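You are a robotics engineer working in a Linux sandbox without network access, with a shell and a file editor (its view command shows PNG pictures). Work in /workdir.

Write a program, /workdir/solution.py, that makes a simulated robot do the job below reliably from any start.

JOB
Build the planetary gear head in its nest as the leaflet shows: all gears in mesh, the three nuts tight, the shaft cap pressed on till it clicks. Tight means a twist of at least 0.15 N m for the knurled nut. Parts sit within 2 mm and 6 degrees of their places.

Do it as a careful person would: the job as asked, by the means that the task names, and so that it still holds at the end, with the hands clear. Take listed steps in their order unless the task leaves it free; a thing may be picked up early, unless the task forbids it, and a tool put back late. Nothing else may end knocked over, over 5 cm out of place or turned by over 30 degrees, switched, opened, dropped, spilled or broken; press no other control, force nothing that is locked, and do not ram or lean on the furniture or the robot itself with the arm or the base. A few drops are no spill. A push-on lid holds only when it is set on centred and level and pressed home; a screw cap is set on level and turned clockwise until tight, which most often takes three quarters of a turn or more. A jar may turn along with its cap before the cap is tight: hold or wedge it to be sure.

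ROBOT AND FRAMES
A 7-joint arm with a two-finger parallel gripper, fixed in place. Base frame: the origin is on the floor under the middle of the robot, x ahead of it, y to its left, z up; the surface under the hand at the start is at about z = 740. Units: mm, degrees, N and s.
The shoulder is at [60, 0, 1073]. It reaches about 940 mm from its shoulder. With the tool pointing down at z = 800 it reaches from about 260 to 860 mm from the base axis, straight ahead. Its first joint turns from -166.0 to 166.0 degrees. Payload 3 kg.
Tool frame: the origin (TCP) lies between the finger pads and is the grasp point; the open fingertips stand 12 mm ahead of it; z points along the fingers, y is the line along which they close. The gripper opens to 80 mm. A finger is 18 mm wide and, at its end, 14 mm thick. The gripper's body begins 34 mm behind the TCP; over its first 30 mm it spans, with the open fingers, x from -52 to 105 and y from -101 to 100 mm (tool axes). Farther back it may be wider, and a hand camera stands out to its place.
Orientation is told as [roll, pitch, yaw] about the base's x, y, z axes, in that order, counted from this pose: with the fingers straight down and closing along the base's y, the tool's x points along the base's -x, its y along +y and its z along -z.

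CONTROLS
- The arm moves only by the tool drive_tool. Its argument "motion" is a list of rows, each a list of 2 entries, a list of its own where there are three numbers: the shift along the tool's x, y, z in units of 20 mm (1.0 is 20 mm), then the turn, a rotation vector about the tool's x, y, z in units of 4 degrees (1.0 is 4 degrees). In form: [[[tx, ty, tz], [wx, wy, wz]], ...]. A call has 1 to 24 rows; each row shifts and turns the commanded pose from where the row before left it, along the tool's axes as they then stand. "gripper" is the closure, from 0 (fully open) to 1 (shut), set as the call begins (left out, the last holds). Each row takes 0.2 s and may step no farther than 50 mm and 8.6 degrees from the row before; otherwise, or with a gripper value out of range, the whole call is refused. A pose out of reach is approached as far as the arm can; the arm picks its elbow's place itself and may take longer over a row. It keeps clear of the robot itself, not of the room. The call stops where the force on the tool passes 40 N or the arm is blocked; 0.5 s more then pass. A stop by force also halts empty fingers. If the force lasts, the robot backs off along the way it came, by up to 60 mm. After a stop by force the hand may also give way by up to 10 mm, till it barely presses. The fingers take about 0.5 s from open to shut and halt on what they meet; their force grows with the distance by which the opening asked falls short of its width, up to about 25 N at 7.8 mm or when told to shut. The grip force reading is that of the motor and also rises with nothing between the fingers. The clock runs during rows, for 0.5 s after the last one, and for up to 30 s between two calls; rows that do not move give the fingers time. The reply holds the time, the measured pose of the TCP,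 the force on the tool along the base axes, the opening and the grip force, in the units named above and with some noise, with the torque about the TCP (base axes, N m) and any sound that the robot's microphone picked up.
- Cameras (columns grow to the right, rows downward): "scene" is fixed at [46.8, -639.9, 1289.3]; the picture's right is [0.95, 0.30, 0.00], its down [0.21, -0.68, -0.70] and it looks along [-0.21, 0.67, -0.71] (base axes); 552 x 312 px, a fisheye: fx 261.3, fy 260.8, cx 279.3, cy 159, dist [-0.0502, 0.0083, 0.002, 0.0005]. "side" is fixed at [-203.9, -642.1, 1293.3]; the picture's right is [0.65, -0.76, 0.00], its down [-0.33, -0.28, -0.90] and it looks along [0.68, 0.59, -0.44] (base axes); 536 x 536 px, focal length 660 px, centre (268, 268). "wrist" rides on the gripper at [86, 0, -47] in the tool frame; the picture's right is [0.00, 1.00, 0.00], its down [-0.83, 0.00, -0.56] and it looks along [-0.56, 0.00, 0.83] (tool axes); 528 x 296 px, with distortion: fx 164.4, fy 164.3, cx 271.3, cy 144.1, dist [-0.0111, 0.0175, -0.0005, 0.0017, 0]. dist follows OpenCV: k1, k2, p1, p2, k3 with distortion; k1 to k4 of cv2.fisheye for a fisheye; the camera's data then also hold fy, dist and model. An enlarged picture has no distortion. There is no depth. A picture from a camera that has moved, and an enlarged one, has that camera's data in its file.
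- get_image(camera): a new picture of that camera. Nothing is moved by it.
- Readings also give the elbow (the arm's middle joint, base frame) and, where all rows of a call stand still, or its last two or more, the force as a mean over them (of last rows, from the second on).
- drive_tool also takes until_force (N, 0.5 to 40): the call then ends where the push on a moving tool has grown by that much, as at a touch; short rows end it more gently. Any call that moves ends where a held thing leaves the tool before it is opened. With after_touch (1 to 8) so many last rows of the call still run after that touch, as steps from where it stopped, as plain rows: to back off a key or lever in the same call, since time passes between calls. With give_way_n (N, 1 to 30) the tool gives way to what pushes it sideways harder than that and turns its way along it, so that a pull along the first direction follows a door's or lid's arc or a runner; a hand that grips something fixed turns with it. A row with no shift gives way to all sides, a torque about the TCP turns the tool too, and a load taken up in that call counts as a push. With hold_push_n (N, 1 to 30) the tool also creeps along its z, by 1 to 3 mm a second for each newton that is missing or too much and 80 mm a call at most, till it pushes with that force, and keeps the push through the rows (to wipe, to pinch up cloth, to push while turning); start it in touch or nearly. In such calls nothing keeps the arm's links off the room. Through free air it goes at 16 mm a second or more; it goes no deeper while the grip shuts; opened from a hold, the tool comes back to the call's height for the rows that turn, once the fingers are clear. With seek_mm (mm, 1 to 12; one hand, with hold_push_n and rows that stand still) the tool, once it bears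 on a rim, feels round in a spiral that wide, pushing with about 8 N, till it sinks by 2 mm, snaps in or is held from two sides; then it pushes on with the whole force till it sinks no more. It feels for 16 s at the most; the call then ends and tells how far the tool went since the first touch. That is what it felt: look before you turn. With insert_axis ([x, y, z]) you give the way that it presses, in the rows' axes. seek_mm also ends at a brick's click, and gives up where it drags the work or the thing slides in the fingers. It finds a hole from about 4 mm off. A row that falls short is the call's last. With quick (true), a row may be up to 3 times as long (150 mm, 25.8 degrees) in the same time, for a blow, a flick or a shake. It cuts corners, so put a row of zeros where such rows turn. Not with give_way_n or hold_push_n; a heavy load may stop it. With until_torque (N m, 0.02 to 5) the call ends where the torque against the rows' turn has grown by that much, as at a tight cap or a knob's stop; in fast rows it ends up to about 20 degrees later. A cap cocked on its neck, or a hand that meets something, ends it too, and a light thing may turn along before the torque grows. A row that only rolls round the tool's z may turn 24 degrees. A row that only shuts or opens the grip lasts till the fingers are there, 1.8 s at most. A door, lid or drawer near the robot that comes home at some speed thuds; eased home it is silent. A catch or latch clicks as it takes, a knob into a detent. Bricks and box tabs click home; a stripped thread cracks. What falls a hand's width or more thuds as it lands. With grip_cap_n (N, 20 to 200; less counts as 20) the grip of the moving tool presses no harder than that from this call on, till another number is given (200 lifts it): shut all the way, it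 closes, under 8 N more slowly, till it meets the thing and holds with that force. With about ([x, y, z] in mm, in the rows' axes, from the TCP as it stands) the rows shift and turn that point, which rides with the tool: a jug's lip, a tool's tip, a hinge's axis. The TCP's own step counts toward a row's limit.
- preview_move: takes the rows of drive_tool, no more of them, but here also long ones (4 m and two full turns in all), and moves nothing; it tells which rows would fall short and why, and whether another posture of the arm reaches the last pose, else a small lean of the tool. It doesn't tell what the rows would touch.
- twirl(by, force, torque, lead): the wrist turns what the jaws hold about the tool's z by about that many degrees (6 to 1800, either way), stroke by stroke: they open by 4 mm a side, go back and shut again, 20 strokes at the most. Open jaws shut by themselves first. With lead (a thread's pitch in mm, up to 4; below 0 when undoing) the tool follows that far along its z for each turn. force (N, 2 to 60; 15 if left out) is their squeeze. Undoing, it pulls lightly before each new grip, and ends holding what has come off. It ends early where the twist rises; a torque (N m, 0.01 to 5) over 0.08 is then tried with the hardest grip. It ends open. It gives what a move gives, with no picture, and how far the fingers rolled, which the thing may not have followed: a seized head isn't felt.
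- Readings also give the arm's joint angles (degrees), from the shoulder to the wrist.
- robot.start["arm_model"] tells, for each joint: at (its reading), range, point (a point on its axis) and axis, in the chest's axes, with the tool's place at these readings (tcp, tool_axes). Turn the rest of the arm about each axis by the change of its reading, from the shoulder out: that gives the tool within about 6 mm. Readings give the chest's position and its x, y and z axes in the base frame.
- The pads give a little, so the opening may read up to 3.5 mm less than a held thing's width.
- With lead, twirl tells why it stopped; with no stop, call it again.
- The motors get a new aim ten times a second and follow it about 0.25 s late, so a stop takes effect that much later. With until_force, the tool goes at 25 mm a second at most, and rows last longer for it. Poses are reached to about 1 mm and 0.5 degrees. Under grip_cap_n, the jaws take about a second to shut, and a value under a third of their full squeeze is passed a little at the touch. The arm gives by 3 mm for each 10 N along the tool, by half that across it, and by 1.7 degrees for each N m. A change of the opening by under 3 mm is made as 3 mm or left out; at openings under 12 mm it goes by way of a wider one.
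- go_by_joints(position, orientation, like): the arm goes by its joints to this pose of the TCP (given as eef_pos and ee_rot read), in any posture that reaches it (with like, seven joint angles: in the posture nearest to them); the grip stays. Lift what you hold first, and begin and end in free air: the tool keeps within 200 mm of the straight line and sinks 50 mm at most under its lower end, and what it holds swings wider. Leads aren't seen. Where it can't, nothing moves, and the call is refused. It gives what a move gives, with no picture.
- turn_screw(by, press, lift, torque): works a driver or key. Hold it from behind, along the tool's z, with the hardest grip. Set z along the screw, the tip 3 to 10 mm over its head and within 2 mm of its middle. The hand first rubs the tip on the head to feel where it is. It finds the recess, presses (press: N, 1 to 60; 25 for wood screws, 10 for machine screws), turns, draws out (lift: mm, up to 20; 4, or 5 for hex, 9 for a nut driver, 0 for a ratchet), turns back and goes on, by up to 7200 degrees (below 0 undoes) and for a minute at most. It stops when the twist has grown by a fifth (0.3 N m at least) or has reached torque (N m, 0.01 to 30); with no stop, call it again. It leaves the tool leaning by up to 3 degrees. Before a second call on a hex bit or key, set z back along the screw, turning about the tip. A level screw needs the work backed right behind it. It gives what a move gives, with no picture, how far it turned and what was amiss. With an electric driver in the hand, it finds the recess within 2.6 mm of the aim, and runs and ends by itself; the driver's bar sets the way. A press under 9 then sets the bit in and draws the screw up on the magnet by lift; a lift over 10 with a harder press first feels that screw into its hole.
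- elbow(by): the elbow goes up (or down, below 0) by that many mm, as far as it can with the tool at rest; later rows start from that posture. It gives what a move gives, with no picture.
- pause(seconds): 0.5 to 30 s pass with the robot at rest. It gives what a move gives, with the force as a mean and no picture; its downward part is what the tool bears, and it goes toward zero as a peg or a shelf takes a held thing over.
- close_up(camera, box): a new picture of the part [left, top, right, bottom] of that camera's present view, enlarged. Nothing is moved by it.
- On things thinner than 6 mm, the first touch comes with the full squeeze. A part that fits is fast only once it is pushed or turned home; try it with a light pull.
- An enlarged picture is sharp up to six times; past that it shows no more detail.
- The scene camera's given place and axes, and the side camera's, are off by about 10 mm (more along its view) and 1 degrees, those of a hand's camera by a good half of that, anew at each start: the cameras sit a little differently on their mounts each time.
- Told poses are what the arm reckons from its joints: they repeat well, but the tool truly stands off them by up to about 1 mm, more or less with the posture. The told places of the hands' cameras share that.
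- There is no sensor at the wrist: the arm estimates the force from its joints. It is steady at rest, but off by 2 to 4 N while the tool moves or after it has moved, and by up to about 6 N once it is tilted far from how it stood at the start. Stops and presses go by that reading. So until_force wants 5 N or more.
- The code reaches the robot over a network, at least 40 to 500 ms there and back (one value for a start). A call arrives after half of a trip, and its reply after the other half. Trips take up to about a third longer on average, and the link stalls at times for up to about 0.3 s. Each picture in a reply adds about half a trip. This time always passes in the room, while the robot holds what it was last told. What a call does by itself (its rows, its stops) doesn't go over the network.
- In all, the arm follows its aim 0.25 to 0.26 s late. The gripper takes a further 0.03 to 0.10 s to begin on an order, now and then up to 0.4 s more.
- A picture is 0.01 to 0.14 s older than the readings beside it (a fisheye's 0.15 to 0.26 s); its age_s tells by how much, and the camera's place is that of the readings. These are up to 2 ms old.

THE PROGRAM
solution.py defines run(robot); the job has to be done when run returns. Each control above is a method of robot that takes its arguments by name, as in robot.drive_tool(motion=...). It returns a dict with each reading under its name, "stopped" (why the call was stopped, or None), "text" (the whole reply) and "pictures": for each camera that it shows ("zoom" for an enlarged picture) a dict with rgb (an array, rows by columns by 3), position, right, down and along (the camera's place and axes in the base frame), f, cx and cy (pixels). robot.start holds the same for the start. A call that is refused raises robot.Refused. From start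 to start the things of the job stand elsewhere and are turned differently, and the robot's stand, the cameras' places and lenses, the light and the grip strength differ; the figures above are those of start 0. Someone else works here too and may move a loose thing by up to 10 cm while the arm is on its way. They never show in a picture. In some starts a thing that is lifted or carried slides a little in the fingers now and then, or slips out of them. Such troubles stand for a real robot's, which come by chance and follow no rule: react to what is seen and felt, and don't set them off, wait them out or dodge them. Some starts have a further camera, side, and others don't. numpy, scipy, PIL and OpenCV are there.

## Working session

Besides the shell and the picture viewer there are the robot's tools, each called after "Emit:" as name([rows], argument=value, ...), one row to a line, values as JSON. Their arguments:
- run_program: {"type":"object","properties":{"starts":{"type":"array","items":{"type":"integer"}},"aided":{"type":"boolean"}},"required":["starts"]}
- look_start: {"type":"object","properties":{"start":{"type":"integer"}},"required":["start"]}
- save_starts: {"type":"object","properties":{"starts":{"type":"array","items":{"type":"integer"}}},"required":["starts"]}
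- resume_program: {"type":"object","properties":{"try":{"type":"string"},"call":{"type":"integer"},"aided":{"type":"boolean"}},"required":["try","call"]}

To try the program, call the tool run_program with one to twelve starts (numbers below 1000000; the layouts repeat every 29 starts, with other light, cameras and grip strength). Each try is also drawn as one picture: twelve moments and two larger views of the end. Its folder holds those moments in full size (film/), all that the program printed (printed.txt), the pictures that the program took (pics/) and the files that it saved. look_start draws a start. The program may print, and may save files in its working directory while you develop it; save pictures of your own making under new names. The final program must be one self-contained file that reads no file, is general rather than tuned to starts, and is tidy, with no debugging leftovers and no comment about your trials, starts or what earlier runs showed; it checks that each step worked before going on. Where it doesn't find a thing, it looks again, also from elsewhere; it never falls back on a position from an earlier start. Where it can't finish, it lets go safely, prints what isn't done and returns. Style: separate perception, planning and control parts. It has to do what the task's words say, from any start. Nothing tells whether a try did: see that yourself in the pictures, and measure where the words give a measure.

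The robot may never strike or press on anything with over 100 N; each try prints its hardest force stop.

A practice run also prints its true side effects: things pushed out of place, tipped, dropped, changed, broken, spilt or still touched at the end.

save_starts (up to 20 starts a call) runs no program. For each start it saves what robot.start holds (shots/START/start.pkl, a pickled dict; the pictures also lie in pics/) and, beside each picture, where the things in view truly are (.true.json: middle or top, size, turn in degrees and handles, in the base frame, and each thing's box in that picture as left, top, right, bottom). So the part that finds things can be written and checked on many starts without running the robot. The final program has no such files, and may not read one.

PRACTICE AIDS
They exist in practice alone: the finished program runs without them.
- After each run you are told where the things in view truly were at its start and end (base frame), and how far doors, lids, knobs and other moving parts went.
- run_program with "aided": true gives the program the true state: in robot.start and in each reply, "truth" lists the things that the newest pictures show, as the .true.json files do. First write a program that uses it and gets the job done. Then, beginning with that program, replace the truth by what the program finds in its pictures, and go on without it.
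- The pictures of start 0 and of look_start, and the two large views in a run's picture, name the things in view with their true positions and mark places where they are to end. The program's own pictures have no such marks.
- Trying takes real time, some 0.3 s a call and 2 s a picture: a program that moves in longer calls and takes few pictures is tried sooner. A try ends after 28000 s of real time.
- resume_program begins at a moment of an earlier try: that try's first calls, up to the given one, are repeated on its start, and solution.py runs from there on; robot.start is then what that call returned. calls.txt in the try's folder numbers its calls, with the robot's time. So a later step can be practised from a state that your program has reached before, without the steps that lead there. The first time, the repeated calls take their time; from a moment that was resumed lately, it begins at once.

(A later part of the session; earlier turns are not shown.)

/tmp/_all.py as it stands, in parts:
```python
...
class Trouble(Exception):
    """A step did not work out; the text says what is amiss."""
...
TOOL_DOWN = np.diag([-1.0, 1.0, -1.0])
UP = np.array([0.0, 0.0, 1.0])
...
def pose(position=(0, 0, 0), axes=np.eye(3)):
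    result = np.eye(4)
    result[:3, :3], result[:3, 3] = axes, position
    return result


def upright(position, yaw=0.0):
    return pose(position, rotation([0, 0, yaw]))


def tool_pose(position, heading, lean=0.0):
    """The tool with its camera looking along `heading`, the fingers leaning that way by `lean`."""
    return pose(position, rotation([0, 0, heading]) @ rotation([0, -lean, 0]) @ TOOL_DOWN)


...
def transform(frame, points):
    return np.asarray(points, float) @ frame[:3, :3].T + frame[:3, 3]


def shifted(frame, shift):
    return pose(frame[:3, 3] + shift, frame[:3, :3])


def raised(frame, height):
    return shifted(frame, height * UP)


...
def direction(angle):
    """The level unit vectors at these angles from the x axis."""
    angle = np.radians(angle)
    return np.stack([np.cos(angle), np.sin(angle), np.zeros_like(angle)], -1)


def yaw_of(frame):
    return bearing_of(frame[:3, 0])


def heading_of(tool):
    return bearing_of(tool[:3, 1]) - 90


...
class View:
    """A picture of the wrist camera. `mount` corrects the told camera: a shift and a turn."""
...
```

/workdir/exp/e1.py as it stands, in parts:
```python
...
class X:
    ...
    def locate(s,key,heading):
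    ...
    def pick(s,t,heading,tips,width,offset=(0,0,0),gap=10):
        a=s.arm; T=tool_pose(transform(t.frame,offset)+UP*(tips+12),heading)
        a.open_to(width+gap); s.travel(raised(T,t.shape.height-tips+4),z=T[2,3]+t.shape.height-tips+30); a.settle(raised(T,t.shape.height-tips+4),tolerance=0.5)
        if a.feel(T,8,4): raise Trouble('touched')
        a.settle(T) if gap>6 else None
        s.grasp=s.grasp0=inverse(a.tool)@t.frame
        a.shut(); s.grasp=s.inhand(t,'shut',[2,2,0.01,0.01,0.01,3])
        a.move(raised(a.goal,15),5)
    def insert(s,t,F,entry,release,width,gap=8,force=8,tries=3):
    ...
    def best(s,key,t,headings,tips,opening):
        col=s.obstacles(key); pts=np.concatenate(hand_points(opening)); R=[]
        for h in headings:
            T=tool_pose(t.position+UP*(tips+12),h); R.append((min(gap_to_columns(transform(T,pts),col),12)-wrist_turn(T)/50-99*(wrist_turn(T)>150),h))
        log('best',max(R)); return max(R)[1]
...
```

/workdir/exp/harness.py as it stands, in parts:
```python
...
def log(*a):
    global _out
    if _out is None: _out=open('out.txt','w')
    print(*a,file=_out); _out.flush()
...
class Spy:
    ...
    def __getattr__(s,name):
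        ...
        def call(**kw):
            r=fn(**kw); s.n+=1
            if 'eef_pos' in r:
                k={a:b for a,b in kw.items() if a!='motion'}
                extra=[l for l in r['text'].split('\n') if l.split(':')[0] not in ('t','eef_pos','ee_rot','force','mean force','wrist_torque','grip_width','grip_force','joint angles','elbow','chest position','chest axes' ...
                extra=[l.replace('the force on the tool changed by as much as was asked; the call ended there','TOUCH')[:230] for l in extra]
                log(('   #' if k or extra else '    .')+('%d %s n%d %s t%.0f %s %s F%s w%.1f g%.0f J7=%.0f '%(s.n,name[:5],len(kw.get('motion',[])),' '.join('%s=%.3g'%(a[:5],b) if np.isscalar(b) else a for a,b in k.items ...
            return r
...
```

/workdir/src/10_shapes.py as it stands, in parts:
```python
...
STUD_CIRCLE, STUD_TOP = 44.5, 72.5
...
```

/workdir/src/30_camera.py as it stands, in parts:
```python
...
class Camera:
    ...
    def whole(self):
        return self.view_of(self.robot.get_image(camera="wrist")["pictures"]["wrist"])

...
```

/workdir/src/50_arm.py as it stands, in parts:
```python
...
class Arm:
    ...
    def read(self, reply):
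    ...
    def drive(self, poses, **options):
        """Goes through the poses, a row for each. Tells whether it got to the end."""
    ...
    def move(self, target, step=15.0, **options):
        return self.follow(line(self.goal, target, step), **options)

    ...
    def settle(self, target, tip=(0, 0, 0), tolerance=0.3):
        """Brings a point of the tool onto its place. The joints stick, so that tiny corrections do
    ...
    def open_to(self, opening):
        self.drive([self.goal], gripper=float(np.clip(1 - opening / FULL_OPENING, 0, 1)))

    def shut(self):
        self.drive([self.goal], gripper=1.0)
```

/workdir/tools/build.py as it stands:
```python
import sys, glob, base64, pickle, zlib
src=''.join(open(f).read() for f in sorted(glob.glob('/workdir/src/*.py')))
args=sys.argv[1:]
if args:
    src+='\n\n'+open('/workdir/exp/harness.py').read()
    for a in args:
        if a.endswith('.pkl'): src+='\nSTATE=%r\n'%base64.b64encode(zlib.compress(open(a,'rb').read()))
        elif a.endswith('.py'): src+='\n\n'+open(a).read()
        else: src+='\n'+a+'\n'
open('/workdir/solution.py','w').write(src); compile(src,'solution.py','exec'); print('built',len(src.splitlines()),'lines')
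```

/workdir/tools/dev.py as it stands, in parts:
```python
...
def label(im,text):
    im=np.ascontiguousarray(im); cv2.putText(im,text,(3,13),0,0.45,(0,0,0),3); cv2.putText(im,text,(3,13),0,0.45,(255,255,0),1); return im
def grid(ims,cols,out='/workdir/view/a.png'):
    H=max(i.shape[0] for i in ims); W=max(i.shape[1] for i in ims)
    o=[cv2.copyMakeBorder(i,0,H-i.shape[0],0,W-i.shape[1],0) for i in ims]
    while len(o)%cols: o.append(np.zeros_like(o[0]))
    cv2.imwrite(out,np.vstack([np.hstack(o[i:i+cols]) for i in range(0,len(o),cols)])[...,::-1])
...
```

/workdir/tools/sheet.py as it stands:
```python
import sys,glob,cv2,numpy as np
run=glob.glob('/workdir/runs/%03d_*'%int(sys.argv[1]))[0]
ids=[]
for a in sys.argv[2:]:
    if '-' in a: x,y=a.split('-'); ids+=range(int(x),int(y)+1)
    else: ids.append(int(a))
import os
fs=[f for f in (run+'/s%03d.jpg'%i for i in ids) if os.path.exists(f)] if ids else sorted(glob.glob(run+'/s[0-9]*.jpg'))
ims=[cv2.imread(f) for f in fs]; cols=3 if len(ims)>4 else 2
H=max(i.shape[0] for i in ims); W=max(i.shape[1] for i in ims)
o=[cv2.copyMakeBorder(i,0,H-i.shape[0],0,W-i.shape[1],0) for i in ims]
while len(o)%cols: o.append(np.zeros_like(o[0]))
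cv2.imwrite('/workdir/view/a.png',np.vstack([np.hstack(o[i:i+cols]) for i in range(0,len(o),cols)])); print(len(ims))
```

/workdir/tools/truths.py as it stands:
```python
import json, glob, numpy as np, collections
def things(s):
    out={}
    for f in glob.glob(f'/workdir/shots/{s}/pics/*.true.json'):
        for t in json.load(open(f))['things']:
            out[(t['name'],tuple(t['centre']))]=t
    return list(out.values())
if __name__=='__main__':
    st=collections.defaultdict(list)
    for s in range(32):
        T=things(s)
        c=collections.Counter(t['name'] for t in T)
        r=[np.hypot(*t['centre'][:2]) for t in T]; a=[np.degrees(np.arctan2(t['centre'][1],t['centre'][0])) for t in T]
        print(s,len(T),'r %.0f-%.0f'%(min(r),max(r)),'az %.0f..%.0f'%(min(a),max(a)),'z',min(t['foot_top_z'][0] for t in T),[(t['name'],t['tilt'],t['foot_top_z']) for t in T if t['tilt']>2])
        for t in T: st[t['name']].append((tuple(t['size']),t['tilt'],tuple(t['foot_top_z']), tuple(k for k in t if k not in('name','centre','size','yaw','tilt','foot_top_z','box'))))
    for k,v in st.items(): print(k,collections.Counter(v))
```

```bash
cd /workdir; grep -v '^    \.' runs/021_start0/out.txt | cut -c1-420 | awk '/saved iff/{f=1} f' ; python3 tools/sheet.py 21 21-40
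```

```text
== saved iff call 100
located nut3 [352.55 11.14 739.99] yaw 0.0 tilt 0.0 score 0.58 agree 0.89
  shot 21 loc nut3
best (11.6831046428393, 45)
   #103 drive n1 gripp=0.625 t172 [357.2 -58.2 830.9] [0.1 -0.1 -90.0] F[1 -1 0] w29.8 g0 J7=72 
   #107 drive n3 until=8 t182 [352.7 10.7 761.1] [-0.2 0.0 44.9] F[1 0 -2] w29.8 g0 J7=-10 
   #109 drive n1 gripp=1 t185 [352.5 10.9 761.2] [-0.2 0.0 44.9] F[1 0 0] w18.9 g26 J7=-10 
inhand shut [-0.95 -0.64 21.21] turn [-0.  0.  0.] planned [-0.2   0.07 21.21] agree 1.00 phase 0.0
  shot 22 shut
inhand hover [-0.95 -0.67 21.7 ] turn [-0.03 -0.1  -0.  ] planned [-0.2   0.07 21.21] agree 0.91 phase 0.0
  shot 23 hover
   #115 drive n6 until=8 t194 [505.4 98.4 866.8] [-0.1 0.1 90.1] F[-1 1 0] w18.9 g25 J7=-66 stopped in row 5: the force on the tool changed by as much as was asked; the commanded pose now lies on the row's line, as far along as the tool got
insert hit True [0.55 -0.14 5.10] yaw 0.2 tilt 0.1
inhand inserted [-0.9  -0.42 21.38] turn [ 0.12 -0.2  -0.  ] planned [-0.2   0.07 21.21] agree 0.91 phase 0.0
  shot 24 inserted
== saved nut3on call 117
   #118 twirl n0 by=1.8e+03 lead=1 torqu=0.25 force=20 t264 [505.5 99.3 863.4] [-0.6 -0.7 -81.1] F[0 -2 -1] w30.0 g0 J7=95 fingers rolled: 1250.0 | strokes: 8
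t: 263.6
eef_pos: [505.5, 99.3, 863.4]
ee_rot: [-0.6, -0.7, -81.1]
force: [0.0, -2.1, -1.4]
mean force: [0.05, -2.15, -1.25]
wrist_torque: [0.25, -0.02, 0.09]
grip_width: 30.0
grip_force: 0.0
joint angles: [10.4, 7.4, 2.2, 145.5, -2.0, 27.7, 95.4]
elbow: [180.1, 25.2, 1375.9]
chest position: [0.1, -0.2, 1072.9]
chest axes: [[1.0, 0.0, 0.0], [0.0, 1.0, 0.0], [0.0, 0.0, 1.0]]
fingers rolled: 1250.0
strokes: 8
  shot 25 nut
   #120 twirl n0 by=1.8e+03 lead=1 torqu=0.25 force=20 t327 [505.7 99.2 863.3] [-0.9 0.1 -54.9] F[1 -2 -2] w30.4 g0 J7=68 fingers rolled: 860.0 | strokes: 7 | stopped: it turns too hard, or the strokes slip, at about 0.17 N m
t: 326.8
eef_pos: [505.7, 99.2, 863.3]
ee_rot: [-0.9, 0.1, -54.9]
force: [0.6, -1.8, -2.2]
mean force: [0.61, -1.84, -2.01]
wrist_torque: [0.11, -0.03, -0.03]
grip_width: 30.4
grip_force: 0.1
joint angles: [11.6, 7.5, 0.9, 145.3, -0.8, 28.1, 68.2]
elbow: [180.4, 25.9, 1376.1]
chest position: [0.1, -0.2, 1072.9]
chest axes: [[1.0, 0.0, 0.0], [0.0, 1.0, 0.0], [0.0, 0.0, 1.0]]
fingers rolled: 860.0
strokes: 7
stopped: it turns too hard, or the strokes slip, at about 0.17 N m
  shot 26 nut
check nut [44.59 0.11 66.75] yaw 0.1 tilt 0.2 agree 0.94
  shot 27 check nut
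located pin [450.80 -201.51 740.01] yaw -0.0 tilt 0.0 score 0.53 agree 0.89
  shot 28 loc pin
located cap [503.55 -227.69 740.06] yaw -0.0 tilt 0.0 score 0.47 agree 0.90
  shot 29 loc cap
   #129 drive n1 gripp=0.662 t338 [577.4 -228.0 828.6] [-0.1 -0.1 0.0] F[1 -3 -2] w27.5 g0 J7=-31 
   #135 drive n4 until=8 t350 [504.2 -228.0 755.0] [-0.1 0.0 89.8] F[0 0 1] w27.5 g0 J7=-114 
   #139 drive n1 gripp=1 t357 [503.8 -227.8 754.9] [-0.1 0.0 89.8] F[1 -1 -1] w16.4 g25 J7=-114 
inhand shut [-1.65 -0.66 14.84] turn [-0. -0.  0.] planned [-0.11  0.28 14.84] agree 0.62 phase 0.0
  shot 30 shut
inhand hover [-1.68 -0.39 14.7 ] turn [-0.04 -0.24 -0.  ] planned [-0.11  0.28 14.84] agree 0.61 phase 0.0
  shot 31 hover
   #151 drive n10 until=8 t376 [451.3 -203.4 801.1] [-0.1 0.0 89.8] F[-1 -1 0] w16.2 g25 J7=-115 stopped in row 4: the force on the tool changed by as much as was asked; the commanded pose now lies on the row's line, as far along as the tool got
insert hit True [0.92 -0.21 11.40] yaw 0.0 tilt 0.2
inhand inserted [-0.5  -0.49 14.17] turn [-0.05 -0.15  0.  ] planned [-0.11  0.28 14.84] agree 0.79 phase 0.0
  shot 32 inserted
   #154 drive n7 hold_=8 t379 [451.5 -203.4 794.8] [-0.1 0.0 89.9] F[-2 0 4] w16.2 g26 J7=-114 
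press 8 794.8 [-1.51 -0.45  3.95]
inhand cap8 [-1.67 -0.79 14.8 ] turn [-0.16 -0.53  0.  ] planned [-0.11  0.28 14.84] agree 0.69 phase 0.0
  shot 33 cap8
   #156 drive n7 hold_=12 t381 [452.3 -203.7 791.0] [-0.2 0.1 89.9] F[-1 0 10] w16.2 g25 J7=-114 heard: snap
press 12 791.0 [-1.44 -0.17  9.79]
inhand cap12 [-1.65 -0.43 14.86] turn [-0.25 -0.48  0.  ] planned [-0.11  0.28 14.84] agree 0.55 phase 0.0
  shot 34 cap12
   #158 drive n7 hold_=16 t383 [452.7 -203.8 790.4] [-0.3 0.2 89.8] F[-3 0 15] w16.4 g25 J7=-114 
press 16 790.4 [-2.52  0.28 14.85]
inhand cap16 [-1.61 -0.42 14.43] turn [-0.28 -0.24  0.  ] planned [-0.11  0.28 14.84] agree 0.52 phase 0.0
  shot 35 cap16
   #160 drive n7 hold_=20 t385 [452.3 -203.8 784.9] [-0.3 0.2 89.8] F[-2 1 17] w16.4 g25 J7=-114 
press 20 784.9 [-2.28  0.63 16.57]
inhand cap20 [-1.62 -0.44  8.31] turn [-0.11 -0.08  0.  ] planned [-0.11  0.28 14.84] agree 0.81 phase 0.0
  shot 36 cap20
   #162 drive n7 hold_=25 t387 [452.4 -203.9 784.8] [-0.4 0.2 89.8] F[-4 2 24] w16.4 g25 J7=-114 
press 25 784.8 [-3.93  1.81 24.03]
inhand cap25 [-1.64 -0.54  8.15] turn [-0.13 -0.02  0.  ] planned [-0.11  0.28 14.84] agree 0.80 phase 0.0
  shot 37 cap25
   #164 drive n7 hold_=30 t390 [452.8 -204.1 784.8] [-0.4 0.2 89.8] F[-5 2 30] w16.4 g26 J7=-114 
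press 30 784.8 [-5.01  2.46 29.52]
inhand cap30 [-1.66 -0.38  8.12] turn [-0.13 -0.05  0.  ] planned [-0.11  0.28 14.84] agree 0.80 phase 0.0
  shot 38 cap30
18
```

View /workdir/view/a.png

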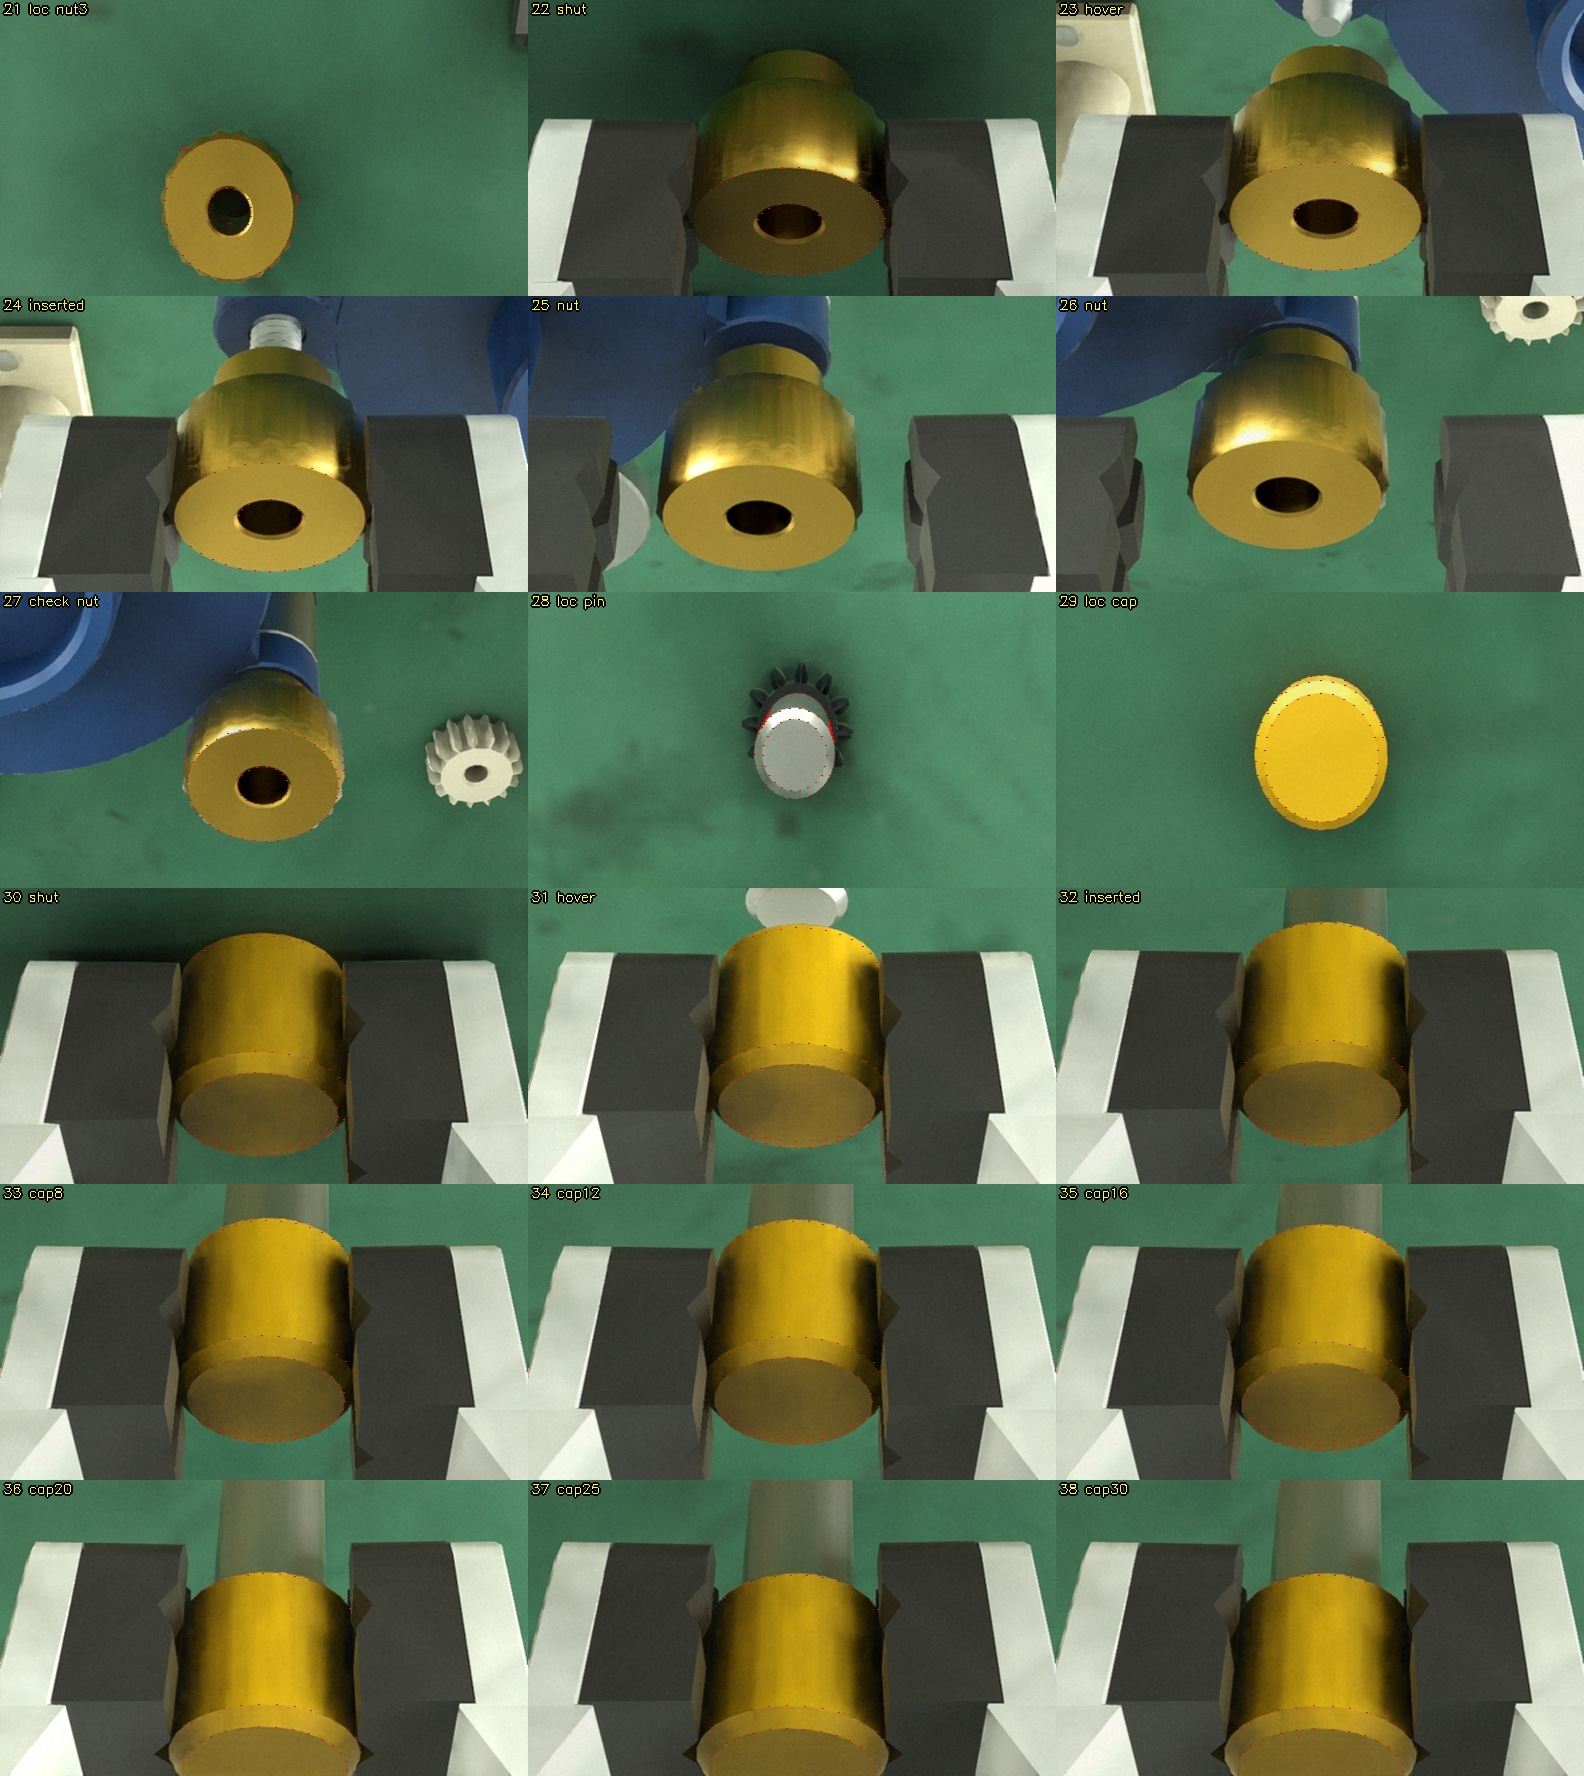

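```bash
cd /workdir; python3 - <<'EOF'
s=open('exp/harness.py').read()
s=s.replace("r=fn(**kw); s.n+=1","r=fn(**kw); s.n+=1; s.last=r")
open('exp/harness.py','w').write(s)
EOF
cat > exp/e4.py <<'EOF'
def STEPS(x):
    a=x.arm
    def retry(fn,*args):
        for k in range(3):
            try: return fn(*args)
            except Trouble as e:
                log('TROUBLE',e)
                if 'limit' in a.text: raise
                a.move(raised(a.goal,30))
        raise Trouble('gave up')
    def nut():
        t=x.locate('nut1',-39); h=x.best('nut1',t,range(0,360,15),9,30); x.pick(t,h,8,20)
        a.move(shifted(a.goal,direction(-39)*80+UP*50))
        F=upright(transform(x.base,STUD_CIRCLE*direction(0)+UP*66),yaw_of(t.frame)-h+90)
        x.insert(t,F,7,0,20,tries=1)
    def state(name):
        r=x.robot.last; T=r.get('truth'); T=T['things'] if isinstance(T,dict) else T
        n=[(t['centre'],t['yaw']) for t in T or [] if 'nut' in t['name'] and t['centre'][2]>800]
        log('ST',name,'head %.1f'%heading_of(a.tool),'tq',r['wrist_torque'],'F',a.force,'w',a.opening,n)
    retry(x.flange); retry(x.ring,'tall',8,18); retry(x.ring,'short',39,6); retry(x.ring,'iff',58,9,40,10,34)
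    retry(nut); state('on')
    for k in range(4):
        a.read(x.robot.twirl(by=1800,lead=1.0,torque=0.25,force=20)); a.goal=a.tool; state('twirl'); txt=a.text; x.cam.whole(); state('pic')
        if 'stopped' in txt: break
    log(json.dumps(x.robot.last.get('truth'))[:1500])
    P=transform(x.base,STUD_CIRCLE*direction(0)); P[2]=a.tool[2,3]
    h=30; a.move(tool_pose(P,h)); a.settle(tool_pose(P,h)); state('open'); a.shut(); state('shut')
    def turn(d,n,name):
        nonlocal h
        for k in range(n):
            h-=d; a.drive([tool_pose(P,h)]*3); state(name)
    turn(1.5,12,'cw'); turn(-3,25,'ccw'); turn(3,32,'cw')
    a.open_to(30); state('open')
    for k in range(2):
        a.read(x.robot.twirl(by=180,lead=1.0,torque=0.4,force=25)); a.goal=a.tool; state('twirl')
    a.move(raised(a.goal,30))
EOF
python3 tools/build.py exp/e1.py exp/e4.py
```

```text
built 924 lines
```

Emit:
run_program(starts=[0], aided=true)

```text
start 0: the program ran to its end; ended at 193 s after 116 calls; force stops 0; side effects: gear nut1 is still touched; picture: runs/022_start0/film.png
truly, at the start (base frame, mm): output flange middle [599.0, 150.0, 776.0], turned -176.0 degrees; gear head bearing middle [608.0, 494.0, 745.0], turned -171.0 degrees; gear head bearing middle [346.0, 146.0, 745.0], turned -129.0 degrees; output carrier middle [467.0, -22.0, 772.0], turned -102.0 degrees; stage carrier middle [379.0, -74.0, 755.0], turned 158.0 degrees; tall ring gear middle [485.0, 233.0, 755.0], turned 85.0 degrees; short ring gear middle [583.0, -66.0, 749.0], turned 8.0 degrees; steel planet gear middle [382.0, 332.0, 746.0], turned 1.0 degrees; steel planet gear middle [553.0, 569.0, 746.0], turned 71.0 degrees; steel planet gear middle [659.0, 409.0, 746.0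], turned -26.0 degrees; nylon planet gear middle [490.0, -404.0, 746.0], turned 29.0 degrees; nylon planet gear middle [600.0, 57.0, 746.0], turned -104.0 degrees; nylon planet gear middle [301.0, -256.0, 746.0], turned -103.0 degrees; input pinion middle [450.0, -201.0, 763.0], turned 115.0 degrees; input flange middle [592.0, -289.0, 749.0], turned -148.0 degrees; knurled nut middle [285.0, -182.0, 748.0], turned 165.0 degrees
truly, at the end (base frame, mm): output flange middle [457.0, 106.0, 810.0], turned 120.0 degrees; gear head bearing middle [608.0, 494.0, 745.0], turned -171.0 degrees; gear head bearing middle [346.0, 146.0, 745.0], turned -129.0 degrees; output carrier middle [467.0, -22.0, 772.0], turned -102.0 degrees; stage carrier middle [379.0, -74.0, 755.0], turned 158.0 degrees; tall ring gear middle [467.0, 99.0, 797.0], turned 0.0 degrees; short ring gear middle [467.0, 100.0, 822.0], turned 0.0 degrees; steel planet gear middle [382.0, 332.0, 746.0], turned 1.0 degrees; steel planet gear middle [553.0, 569.0, 746.0], turned 71.0 degrees; steel planet gear middle [659.0, 409.0, 746.0], turned -26.0 degrees; nylon planet gear middle [490.0, -404.0, 746.0], turned 29.0 degrees; nylon planet gear middle [600.0, 57.0, 746.0], turned -104.0 degrees; nylon planet gear middle [301.0, -256.0, 746.0], turned -103.0 degrees; input pinion middle [450.0, -201.0, 763.0], turned 115.0 degrees; input flange middle [456.0, 106.0, 841.0], turned 120.0 degrees; knurled nut middle [505.0, 99.0, 854.0], turned -104.0 degrees
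```

```bash
cd /workdir; grep -v '^    \.' runs/022_start0/out.txt | cut -c1-420 | awk '/saved iff/{f=1} f'
```

```text
== saved iff call 94
located nut1 [286.20 -182.98 739.97] yaw 0.0 tilt 0.0 score 0.59 agree 0.93
  shot 21 loc nut1
best (11.879406225597137, 0)
   #97 drive n1 gripp=0.625 t163 [346.4 -231.0 831.5] [-0.2 0.0 -38.9] F[0 -1 0] w29.6 g0 J7=1 
   #102 drive n3 until=8 t172 [286.8 -183.9 760.3] [0.0 0.1 0.1] F[1 -1 1] w29.6 g0 J7=-37 
   #105 drive n1 gripp=1 t176 [286.5 -183.1 760.1] [0.0 0.1 0.0] F[0 0 1] w18.9 g25 J7=-37 
inhand shut [ 0.41 -0.58 20.13] turn [-0.  0. -0.] planned [ 0.26  0.12 20.13] agree 0.96 phase 0.0
  shot 22 shut
inhand hover [ 0.41 -0.53 21.04] turn [-0.04 -0.14 -0.  ] planned [ 0.26  0.12 20.13] agree 0.95 phase 0.0
  shot 23 hover
   #114 drive n6 until=8 t192 [505.0 99.9 866.0] [0.1 0.4 90.3] F[0 -1 1] w18.9 g25 J7=-73 stopped in row 5: the force on the tool changed by as much as was asked; the commanded pose now lies on the row's line, as far along as the tool got
insert hit True [0.32 0.11 4.96] yaw 0.2 tilt 0.2
inhand inserted [ 0.54 -0.62 20.54] turn [ 0.19 -0.12 -0.  ] planned [ 0.26  0.12 20.13] agree 0.93 phase 0.0
  shot 24 inserted
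Traceback (most recent call last):
  File "solution.py", line 885, in run
    try: STEPS(x)
         ~~~~~^^^
  File "solution.py", line 909, in STEPS
    retry(nut); state('on')
                ~~~~~^^^^^^
  File "solution.py", line 907, in state
    log('ST',name,'head %.1f'%heading_of(a.tool),'tq',r['wrist_torque'],'F',a.force,'w',a.opening,n)
                                                      ~^^^^^^^^^^^^^^^^
KeyError: 'wrist_torque'
```

```bash
cd /workdir; python3 - <<'EOF'
s=open('exp/e4.py').read()
s=s.replace("r['wrist_torque']","r.get('wrist_torque')")
open('exp/e4.py','w').write(s)
EOF
python3 tools/build.py exp/e1.py exp/e4.py; python3 - <<'EOF'
import json
print(open('/workdir/shots/0/pics/000_wrist.true.json').read()[:700])
EOF
```

```text
built 924 lines
{"time_s": 0.0, "things": [{"name": "output flange", "centre": [599.0, 150.0, 776.0], "size": [90.0, 92.0, 72.0], "yaw": -176.0, "tilt": 0, "foot_top_z": [740.0, 812.0], "box": [319, 99, 374, 152]}, {"name": "gear head bearing", "centre": [608.0, 494.0, 745.0], "size": [32.0, 32.0, 10.0], "yaw": -171.0, "tilt": 0, "foot_top_z": [740.0, 750.0], "box": [495, 114, 525, 130]}, {"name": "gear head bearing", "centre": [346.0, 146.0, 745.0], "size": [32.0, 32.0, 10.0], "yaw": -129.0, "tilt": 0, "foot_top_z": [740.0, 750.0]}, {"name": "output carrier", "centre": [467.0, -22.0, 772.0], "size": [56.0, 56.0, 64.0], "yaw": -102.0, "tilt": 0, "foot_top_z": [740.0, 804.0], "box": [239, 30, 277, 74]}, {"na
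```

Emit:
run_program(starts=[0], aided=true)

```text
start 0: the program ran to its end; ended at 67 s after 43 calls; force stops 0; side effects: none; picture: runs/023_start0/film.png
truly, at the start (base frame, mm): output flange middle [599.0, 150.0, 776.0], turned -176.0 degrees; gear head bearing middle [608.0, 494.0, 745.0], turned -171.0 degrees; gear head bearing middle [346.0, 146.0, 745.0], turned -129.0 degrees; output carrier middle [467.0, -22.0, 772.0], turned -102.0 degrees; stage carrier middle [379.0, -74.0, 755.0], turned 158.0 degrees; tall ring gear middle [485.0, 233.0, 755.0], turned 85.0 degrees; short ring gear middle [583.0, -66.0, 749.0], turned 8.0 degrees; steel planet gear middle [382.0, 332.0, 746.0], turned 1.0 degrees; steel planet gear middle [553.0, 569.0, 746.0], turned 71.0 degrees; steel planet gear middle [659.0, 409.0, 746.0], turned -26.0 degrees; nylon planet gear middle [490.0, -404.0, 746.0], turned 29.0 degrees; nylon planet gear middle [600.0, 57.0, 746.0], turned -104.0 degrees; nylon planet gear middle [301.0, -256.0, 746.0], turned -103.0 degrees; input pinion middle [450.0, -201.0, 763.0], turned 115.0 degrees; input flange middle [592.0, -289.0, 749.0], turned -148.0 degrees; knurled nut middle [285.0, -182.0, 748.0], turned 165.0 degrees
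truly, at the end (base frame, mm): output flange middle [457.0, 106.0, 810.0], turned 120.0 degrees; gear head bearing middle [608.0, 494.0, 745.0], turned -171.0 degrees; gear head bearing middle [346.0, 146.0, 745.0], turned -129.0 degrees; output carrier middle [467.0, -22.0, 772.0], turned -102.0 degrees; stage carrier middle [379.0, -74.0, 755.0], turned 158.0 degrees; tall ring gear middle [484.0, 290.0, 755.0], turned 84.0 degrees; short ring gear middle [583.0, -66.0, 749.0], turned 8.0 degrees; steel planet gear middle [382.0, 332.0, 746.0], turned 1.0 degrees; steel planet gear middle [553.0, 569.0, 746.0], turned 71.0 degrees; steel planet gear middle [659.0, 409.0, 746.0], turned -26.0 degrees; nylon planet gear middle [490.0, -404.0, 746.0], turned 29.0 degrees; nylon planet gear middle [600.0, 57.0, 746.0], turned -104.0 degrees; nylon planet gear middle [301.0, -256.0, 746.0], turned -103.0 degrees; input pinion middle [450.0, -201.0, 763.0], turned 115.0 degrees; input flange middle [592.0, -289.0, 749.0], turned -148.0 degrees; knurled nut middle [285.0, -182.0, 748.0], turned 165.0 degrees
```

```bash
cd /workdir; cat > tools/m6.py <<'EOF'
import sys; sys.path.insert(0,'tools')
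exec(open('tools/dev.py').read())
ims=[]
for s in range(int(sys.argv[1]),int(sys.argv[2])):
    st=pickle.load(open(f'shots/{s}/start.pkl','rb'))
    print(s,st['eef_pos'],st['ee_rot'],st['joint angles'],list(st['pictures']))
    ims.append(label(st['pictures']['wrist']['rgb'].copy(),str(s)))
grid(ims,3)
EOF
python3 tools/m6.py 0 15
```

```text
0 [529.5, -5.7, 1018.7] [0.0, -0.1, -0.1] [-0.7, -9.6, 0.0, 137.9, 0.0, 51.7, -0.6] ['scene', 'wrist', 'side']
1 [171.5, 331.9, 1097.9] [0.0, 0.0, 0.0] [70.2, -37.0, 1.0, 149.4, 0.7, 67.6, 70.8] ['scene', 'wrist', 'side']
2 [539.8, -126.9, 1070.2] [0.0, 0.0, 0.0] [18.1, -10.1, -31.7, 128.5, -6.1, 60.3, -10.2] ['scene', 'wrist', 'side']
3 [371.4, 130.8, 1062.8] [0.0, 0.0, 0.0] [63.0, -46.9, -36.4, 153.8, -27.6, 69.3, 46.8] ['scene', 'wrist', 'side']
4 [500.0, -66.8, 1073.3] [0.0, 0.0, 0.0] [-7.1, -17.7, -1.5, 137.4, -0.5, 60.2, -8.2] ['scene', 'wrist', 'side']
5 [498.5, -12.3, 1028.8] [0.0, 0.0, 0.1] [0.0, -15.7, -1.7, 142.5, -0.6, 53.3, -1.2] ['scene', 'wrist', 'side']
6 [402.1, 271.2, 1023.7] [0.0, 0.0, 0.0] [38.1, -15.7, 0.3, 143.2, 0.1, 52.5, 38.4] ['scene', 'wrist', 'side']
7 [340.5, -250.6, 1081.8] [0.0, 0.0, 0.0] [-23.1, -32.5, -17.0, 147.3, -10.0, 64.3, -33.2] ['scene', 'wrist', 'side']
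8 [202.4, 361.1, 1097.1] [0.0, 0.0, 0.0] [67.7, -29.4, 0.8, 144.0, 0.4, 65.5, 68.2] ['scene', 'wrist', 'side']
9 [217.2, 427.3, 994.5] [0.0, 0.0, 0.0] [69.2, -9.8, 0.6, 142.0, 0.1, 47.8, 69.7] ['scene', 'wrist', 'side']
10 [17.1, 476.4, 1046.6] [0.1, -0.1, 0.1] [51.4, -13.8, 42.3, 133.8, 10.9, 56.9, 86.6] ['scene', 'wrist', 'side']
11 [257.1, 452.6, 994.6] [0.0, 0.1, -0.1] [65.7, -3.5, 0.7, 134.9, 0.1, 48.6, 66.5] ['scene', 'wrist', 'side']
12 [391.8, 168.1, 1069.7] [0.0, 0.0, 0.0] [24.8, -31.3, 1.9, 149.5, 1.1, 61.7, 25.9] ['scene', 'wrist', 'side']
13 [401.8, -149.4, 1079.6] [0.1, 0.0, 0.0] [-22.6, -31.5, -1.0, 148.2, -0.5, 63.4, -23.2] ['scene', 'wrist', 'side']
14 [74.7, 398.4, 992.3] [-0.1, 0.1, -0.2] [71.0, -20.3, 17.1, 151.9, 8.0, 47.9, 82.0] ['scene', 'wrist', 'side']
```

View /workdir/view/a.png

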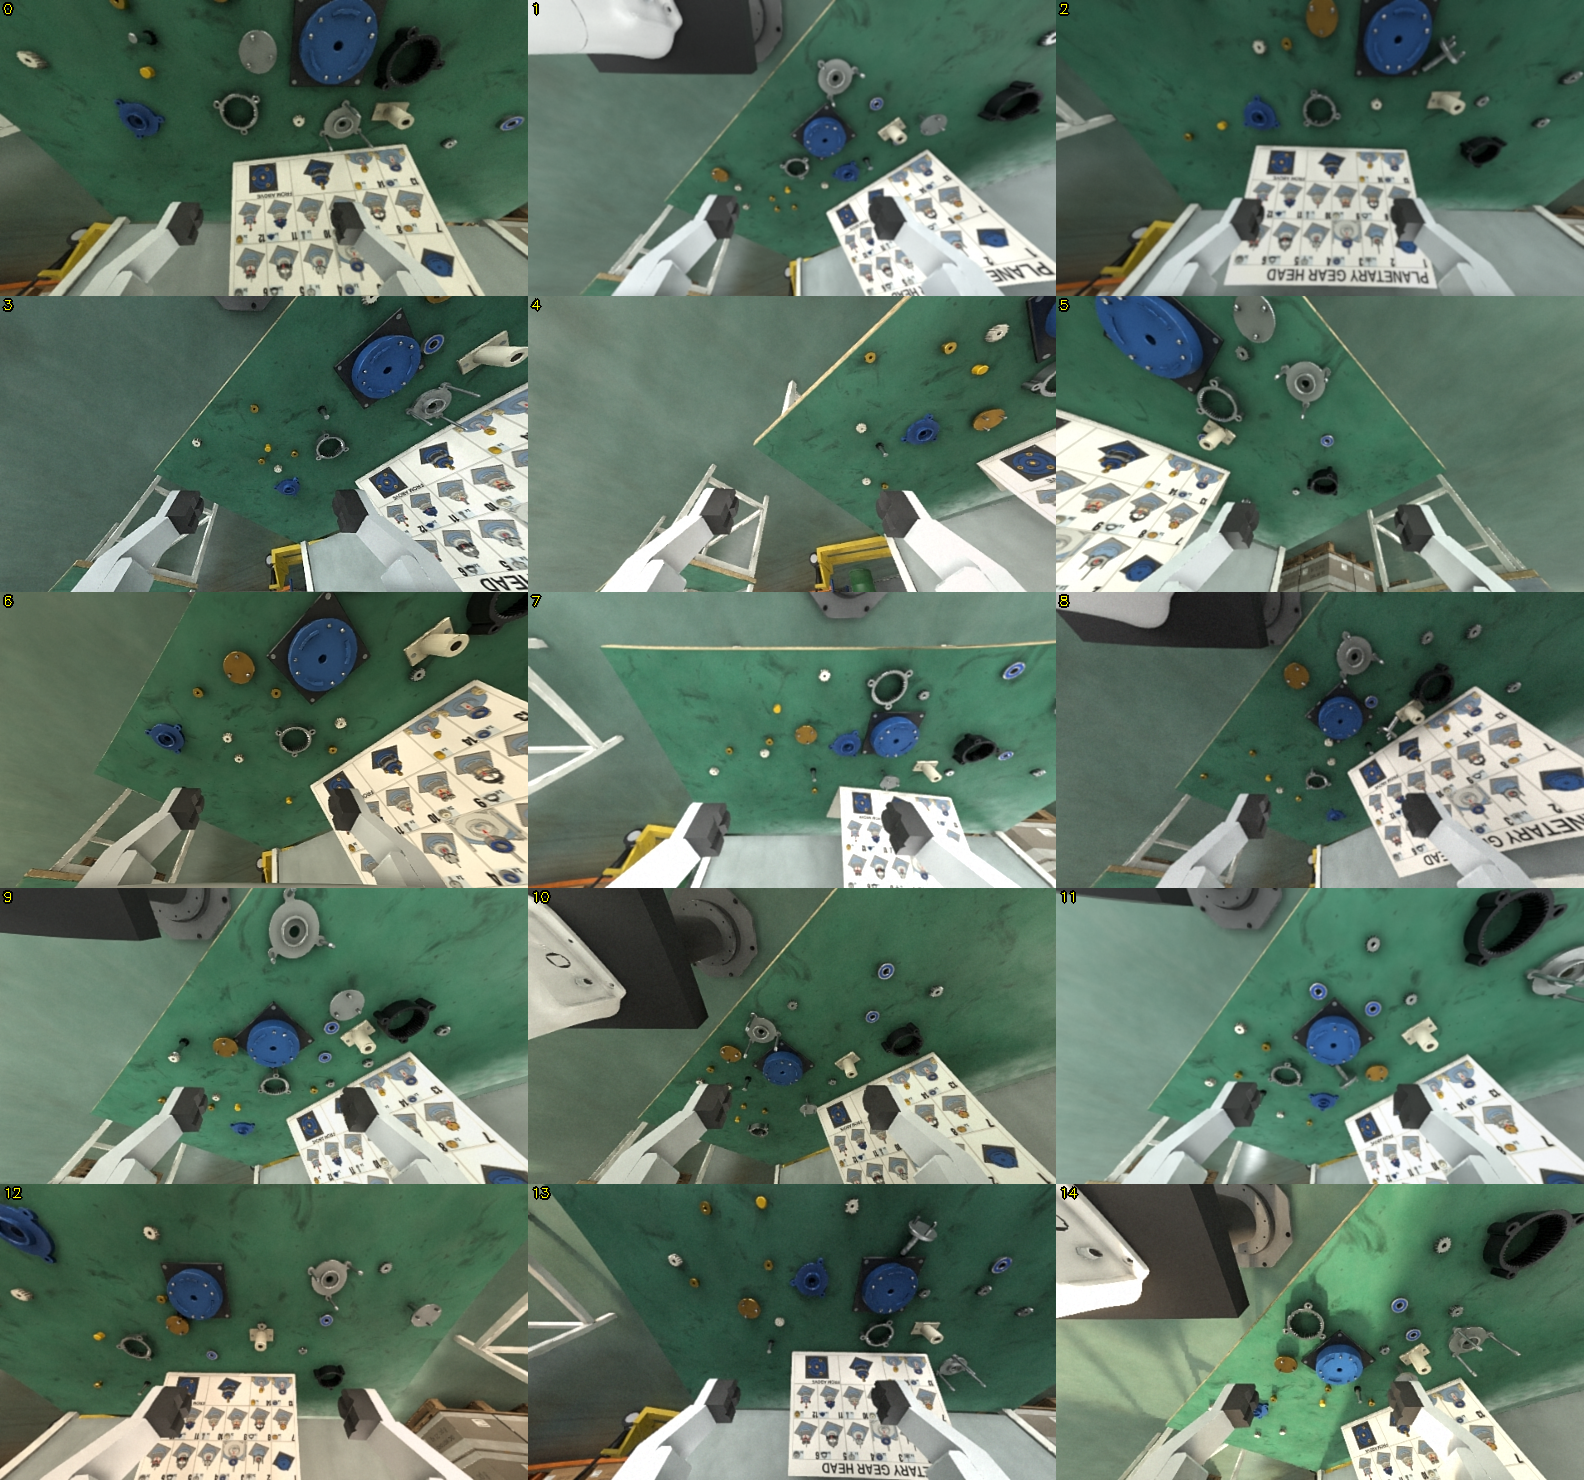

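```bash
cd /workdir; cat > tools/m7.py <<'EOF'
import sys; sys.path.insert(0,'tools')
exec(open('tools/dev.py').read())
from truths import things
import collections
rows=collections.defaultdict(list)
for s in range(32):
    st=pickle.load(open(f'shots/{s}/start.pkl','rb'))
    if s==0: print(st.keys(), st['arm_model'])
    p=st['pictures']['wrist']; rgb=p['rgb'].astype(np.float32)
    L=np.log(cv2.GaussianBlur(rgb,(0,0),0.7)+8); u=L[...,0]-L[...,1]; v=L[...,2]-L[...,1]
    tool=pose(st['eef_pos'],Rotation.from_euler("xyz",st["ee_rot"],degrees=True).as_matrix()@TOOL_DOWN)
    V=View(p,tool,80,np.zeros(6))
    m=(u<-0.3)&(v<-0.05)&(v>-0.6)
    H,ue,ve=np.histogram2d(u[m],v[m],bins=[np.arange(-1.5,0,0.03),np.arange(-0.6,0,0.03)]); i,j=np.unravel_index(ndimage.gaussian_filter(H,1).argmax(),H.shape)
    mu,mv=ue[i]+.015,ve[j]+.015; mm=(np.hypot(u-mu,v-mv)<0.1); g=np.median(L[...,1][mm])
    print(s,st['chest position'],st['arm_model']['joints'][1]['point'] if isinstance(st['arm_model'],dict) and 'joints' in st['arm_model'] else '','mat %.2f %.2f G %.0f'%(mu,mv,np.exp(g)-8),'f %.1f'%p['f'],p['rgb'].shape,p.get('dist'))
EOF
python3 tools/m7.py
```

```text
dict_keys(['stopped', 'text', 't', 'eef_pos', 'ee_rot', 'force', 'wrist_torque', 'grip_width', 'grip_force', 'joint angles', 'elbow', 'chest position', 'chest axes', 'pictures', 'arm_model']) {'at': [-0.7, -9.62, 0.0, 137.87, 0.02, 51.66, -0.64], 'range': [[-164.0, 164.0], [-99.0, 99.0], [-164.0, 164.0], [6.0, 174.0], [-164.0, 164.0], [-33.0, 179.0], [-209.0, 119.0]], 'point': [[60.0, 0.0, 0.0], [60.0, 0.0, 0.0], [7.2, 0.6, 311.6], [88.5, -0.3, 325.3], [441.1, -4.6, 152.4], [441.1, -4.6, 152.4], [529.3, -5.7, 45.5]], 'axis': [[0.0, 0.0, 1.0], [0.0121, 0.9999, 0.0], [-0.1671, 0.002, 0.9859], [0.0122, 0.9999, 0.0], [0.7852, -0.0095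, -0.6191], [0.0123, 0.9999, 0.0002], [0.0016, 0.0002, -1.0]], 'slides': [False, False, False, False, False, False, False], 'tcp': [529.4, -5.7, -54.5], 'tool_axes': [[-1.0, 0.0011, -0.0016], [0.0011, 1.0, 0.0002], [0.0016, 0.0002, -1.0]]}
0 [0.1, -0.2, 1072.9]  mat -0.49 -0.28 G 81 f 164.4 (296, 528, 3) [-0.01  0.02 -0.    0.    0.  ]
1 [0.2, 0.1, 1072.9]  mat -0.46 -0.19 G 97 f 164.4 (296, 528, 3) [-0.01  0.02 -0.    0.    0.  ]
2 [0.0, -0.0, 1072.9]  mat -0.55 -0.22 G 82 f 164.4 (296, 528, 3) [-0.01  0.02 -0.    0.    0.  ]
3 [-0.1, 0.0, 1073.0]  mat -0.52 -0.19 G 82 f 164.4 (296, 528, 3) [-0.01  0.02 -0.    0.    0.  ]
4 [0.1, -0.1, 1073.0]  mat -0.46 -0.22 G 101 f 164.4 (296, 528, 3) [-0.01  0.02 -0.    0.    0.  ]
5 [-0.1, -0.0, 1073.0]  mat -0.52 -0.22 G 99 f 164.4 (296, 528, 3) [-0.01  0.02 -0.    0.    0.  ]
6 [-0.0, 0.2, 1073.0]  mat -0.43 -0.31 G 85 f 164.4 (296, 528, 3) [-0.01  0.02 -0.    0.    0.  ]
7 [0.0, 0.0, 1072.9]  mat -0.49 -0.22 G 124 f 164.4 (296, 528, 3) [-0.01  0.02 -0.    0.    0.  ]
8 [0.1, -0.1, 1073.0]  mat -0.46 -0.19 G 79 f 164.4 (296, 528, 3) [-0.01  0.02 -0.    0.    0.  ]
9 [-0.1, -0.1, 1073.0]  mat -0.49 -0.25 G 116 f 164.4 (296, 528, 3) [-0.01  0.02 -0.    0.    0.  ]
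10 [-0.1, 0.1, 1073.1]  mat -0.46 -0.28 G 90 f 164.4 (296, 528, 3) [-0.01  0.02 -0.    0.    0.  ]
11 [-0.1, -0.1, 1072.9]  mat -0.55 -0.22 G 124 f 164.4 (296, 528, 3) [-0.01  0.02 -0.    0.    0.  ]
12 [-0.1, -0.0, 1073.0]  mat -0.40 -0.28 G 92 f 164.4 (296, 528, 3) [-0.01  0.02 -0.    0.    0.  ]
13 [0.2, -0.0, 1072.8]  mat -0.46 -0.19 G 75 f 164.4 (296, 528, 3) [-0.01  0.02 -0.    0.    0.  ]
14 [0.1, -0.0, 1073.0]  mat -0.46 -0.28 G 116 f 164.4 (296, 528, 3) [-0.01  0.02 -0.    0.    0.  ]
15 [-0.0, -0.0, 1072.9]  mat -0.49 -0.22 G 110 f 164.4 (296, 528, 3) [-0.01  0.02 -0.    0.    0.  ]
16 [-0.0, 0.1, 1073.1]  mat -0.52 -0.16 G 85 f 164.4 (296, 528, 3) [-0.01  0.02 -0.    0.    0.  ]
17 [-0.0, 0.0, 1073.0]  mat -0.58 -0.16 G 104 f 164.4 (296, 528, 3) [-0.01  0.02 -0.    0.    0.  ]
18 [0.0, -0.0, 1073.0]  mat -0.46 -0.25 G 101 f 164.4 (296, 528, 3) [-0.01  0.02 -0.    0.    0.  ]
19 [-0.0, -0.1, 1073.1]  mat -0.49 -0.25 G 78 f 164.4 (296, 528, 3) [-0.01  0.02 -0.    0.    0.  ]
20 [-0.0, 0.0, 1073.1]  mat -0.43 -0.31 G 105 f 164.4 (296, 528, 3) [-0.01  0.02 -0.    0.    0.  ]
21 [0.1, 0.0, 1073.1]  mat -0.55 -0.22 G 98 f 164.4 (296, 528, 3) [-0.01  0.02 -0.    0.    0.  ]
22 [0.0, -0.2, 1072.9]  mat -0.46 -0.25 G 73 f 164.4 (296, 528, 3) [-0.01  0.02 -0.    0.    0.  ]
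23 [0.0, 0.2, 1073.0]  mat -0.52 -0.25 G 91 f 164.4 (296, 528, 3) [-0.01  0.02 -0.    0.    0.  ]
24 [0.1, -0.3, 1073.0]  mat -0.43 -0.25 G 107 f 164.4 (296, 528, 3) [-0.01  0.02 -0.    0.    0.  ]
25 [0.0, -0.2, 1073.1]  mat -0.46 -0.28 G 82 f 164.4 (296, 528, 3) [-0.01  0.02 -0.    0.    0.  ]
26 [-0.2, -0.0, 1073.0]  mat -0.52 -0.19 G 77 f 164.4 (296, 528, 3) [-0.01  0.02 -0.    0.    0.  ]
27 [-0.1, 0.1, 1073.2]  mat -0.52 -0.13 G 94 f 164.4 (296, 528, 3) [-0.01  0.02 -0.    0.    0.  ]
28 [0.0, 0.1, 1072.9]  mat -0.49 -0.25 G 97 f 164.4 (296, 528, 3) [-0.01  0.02 -0.    0.    0.  ]
29 [0.0, -0.1, 1073.0]  mat -0.49 -0.25 G 82 f 164.4 (296, 528, 3) [-0.01  0.02 -0.    0.    0.  ]
30 [-0.0, 0.1, 1073.1]  mat -0.46 -0.28 G 129 f 164.4 (296, 528, 3) [-0.01  0.02 -0.    0.    0.  ]
31 [0.2, -0.1, 1073.0]  mat -0.40 -0.25 G 75 f 164.4 (296, 528, 3) [-0.01  0.02 -0.    0.    0.  ]
```

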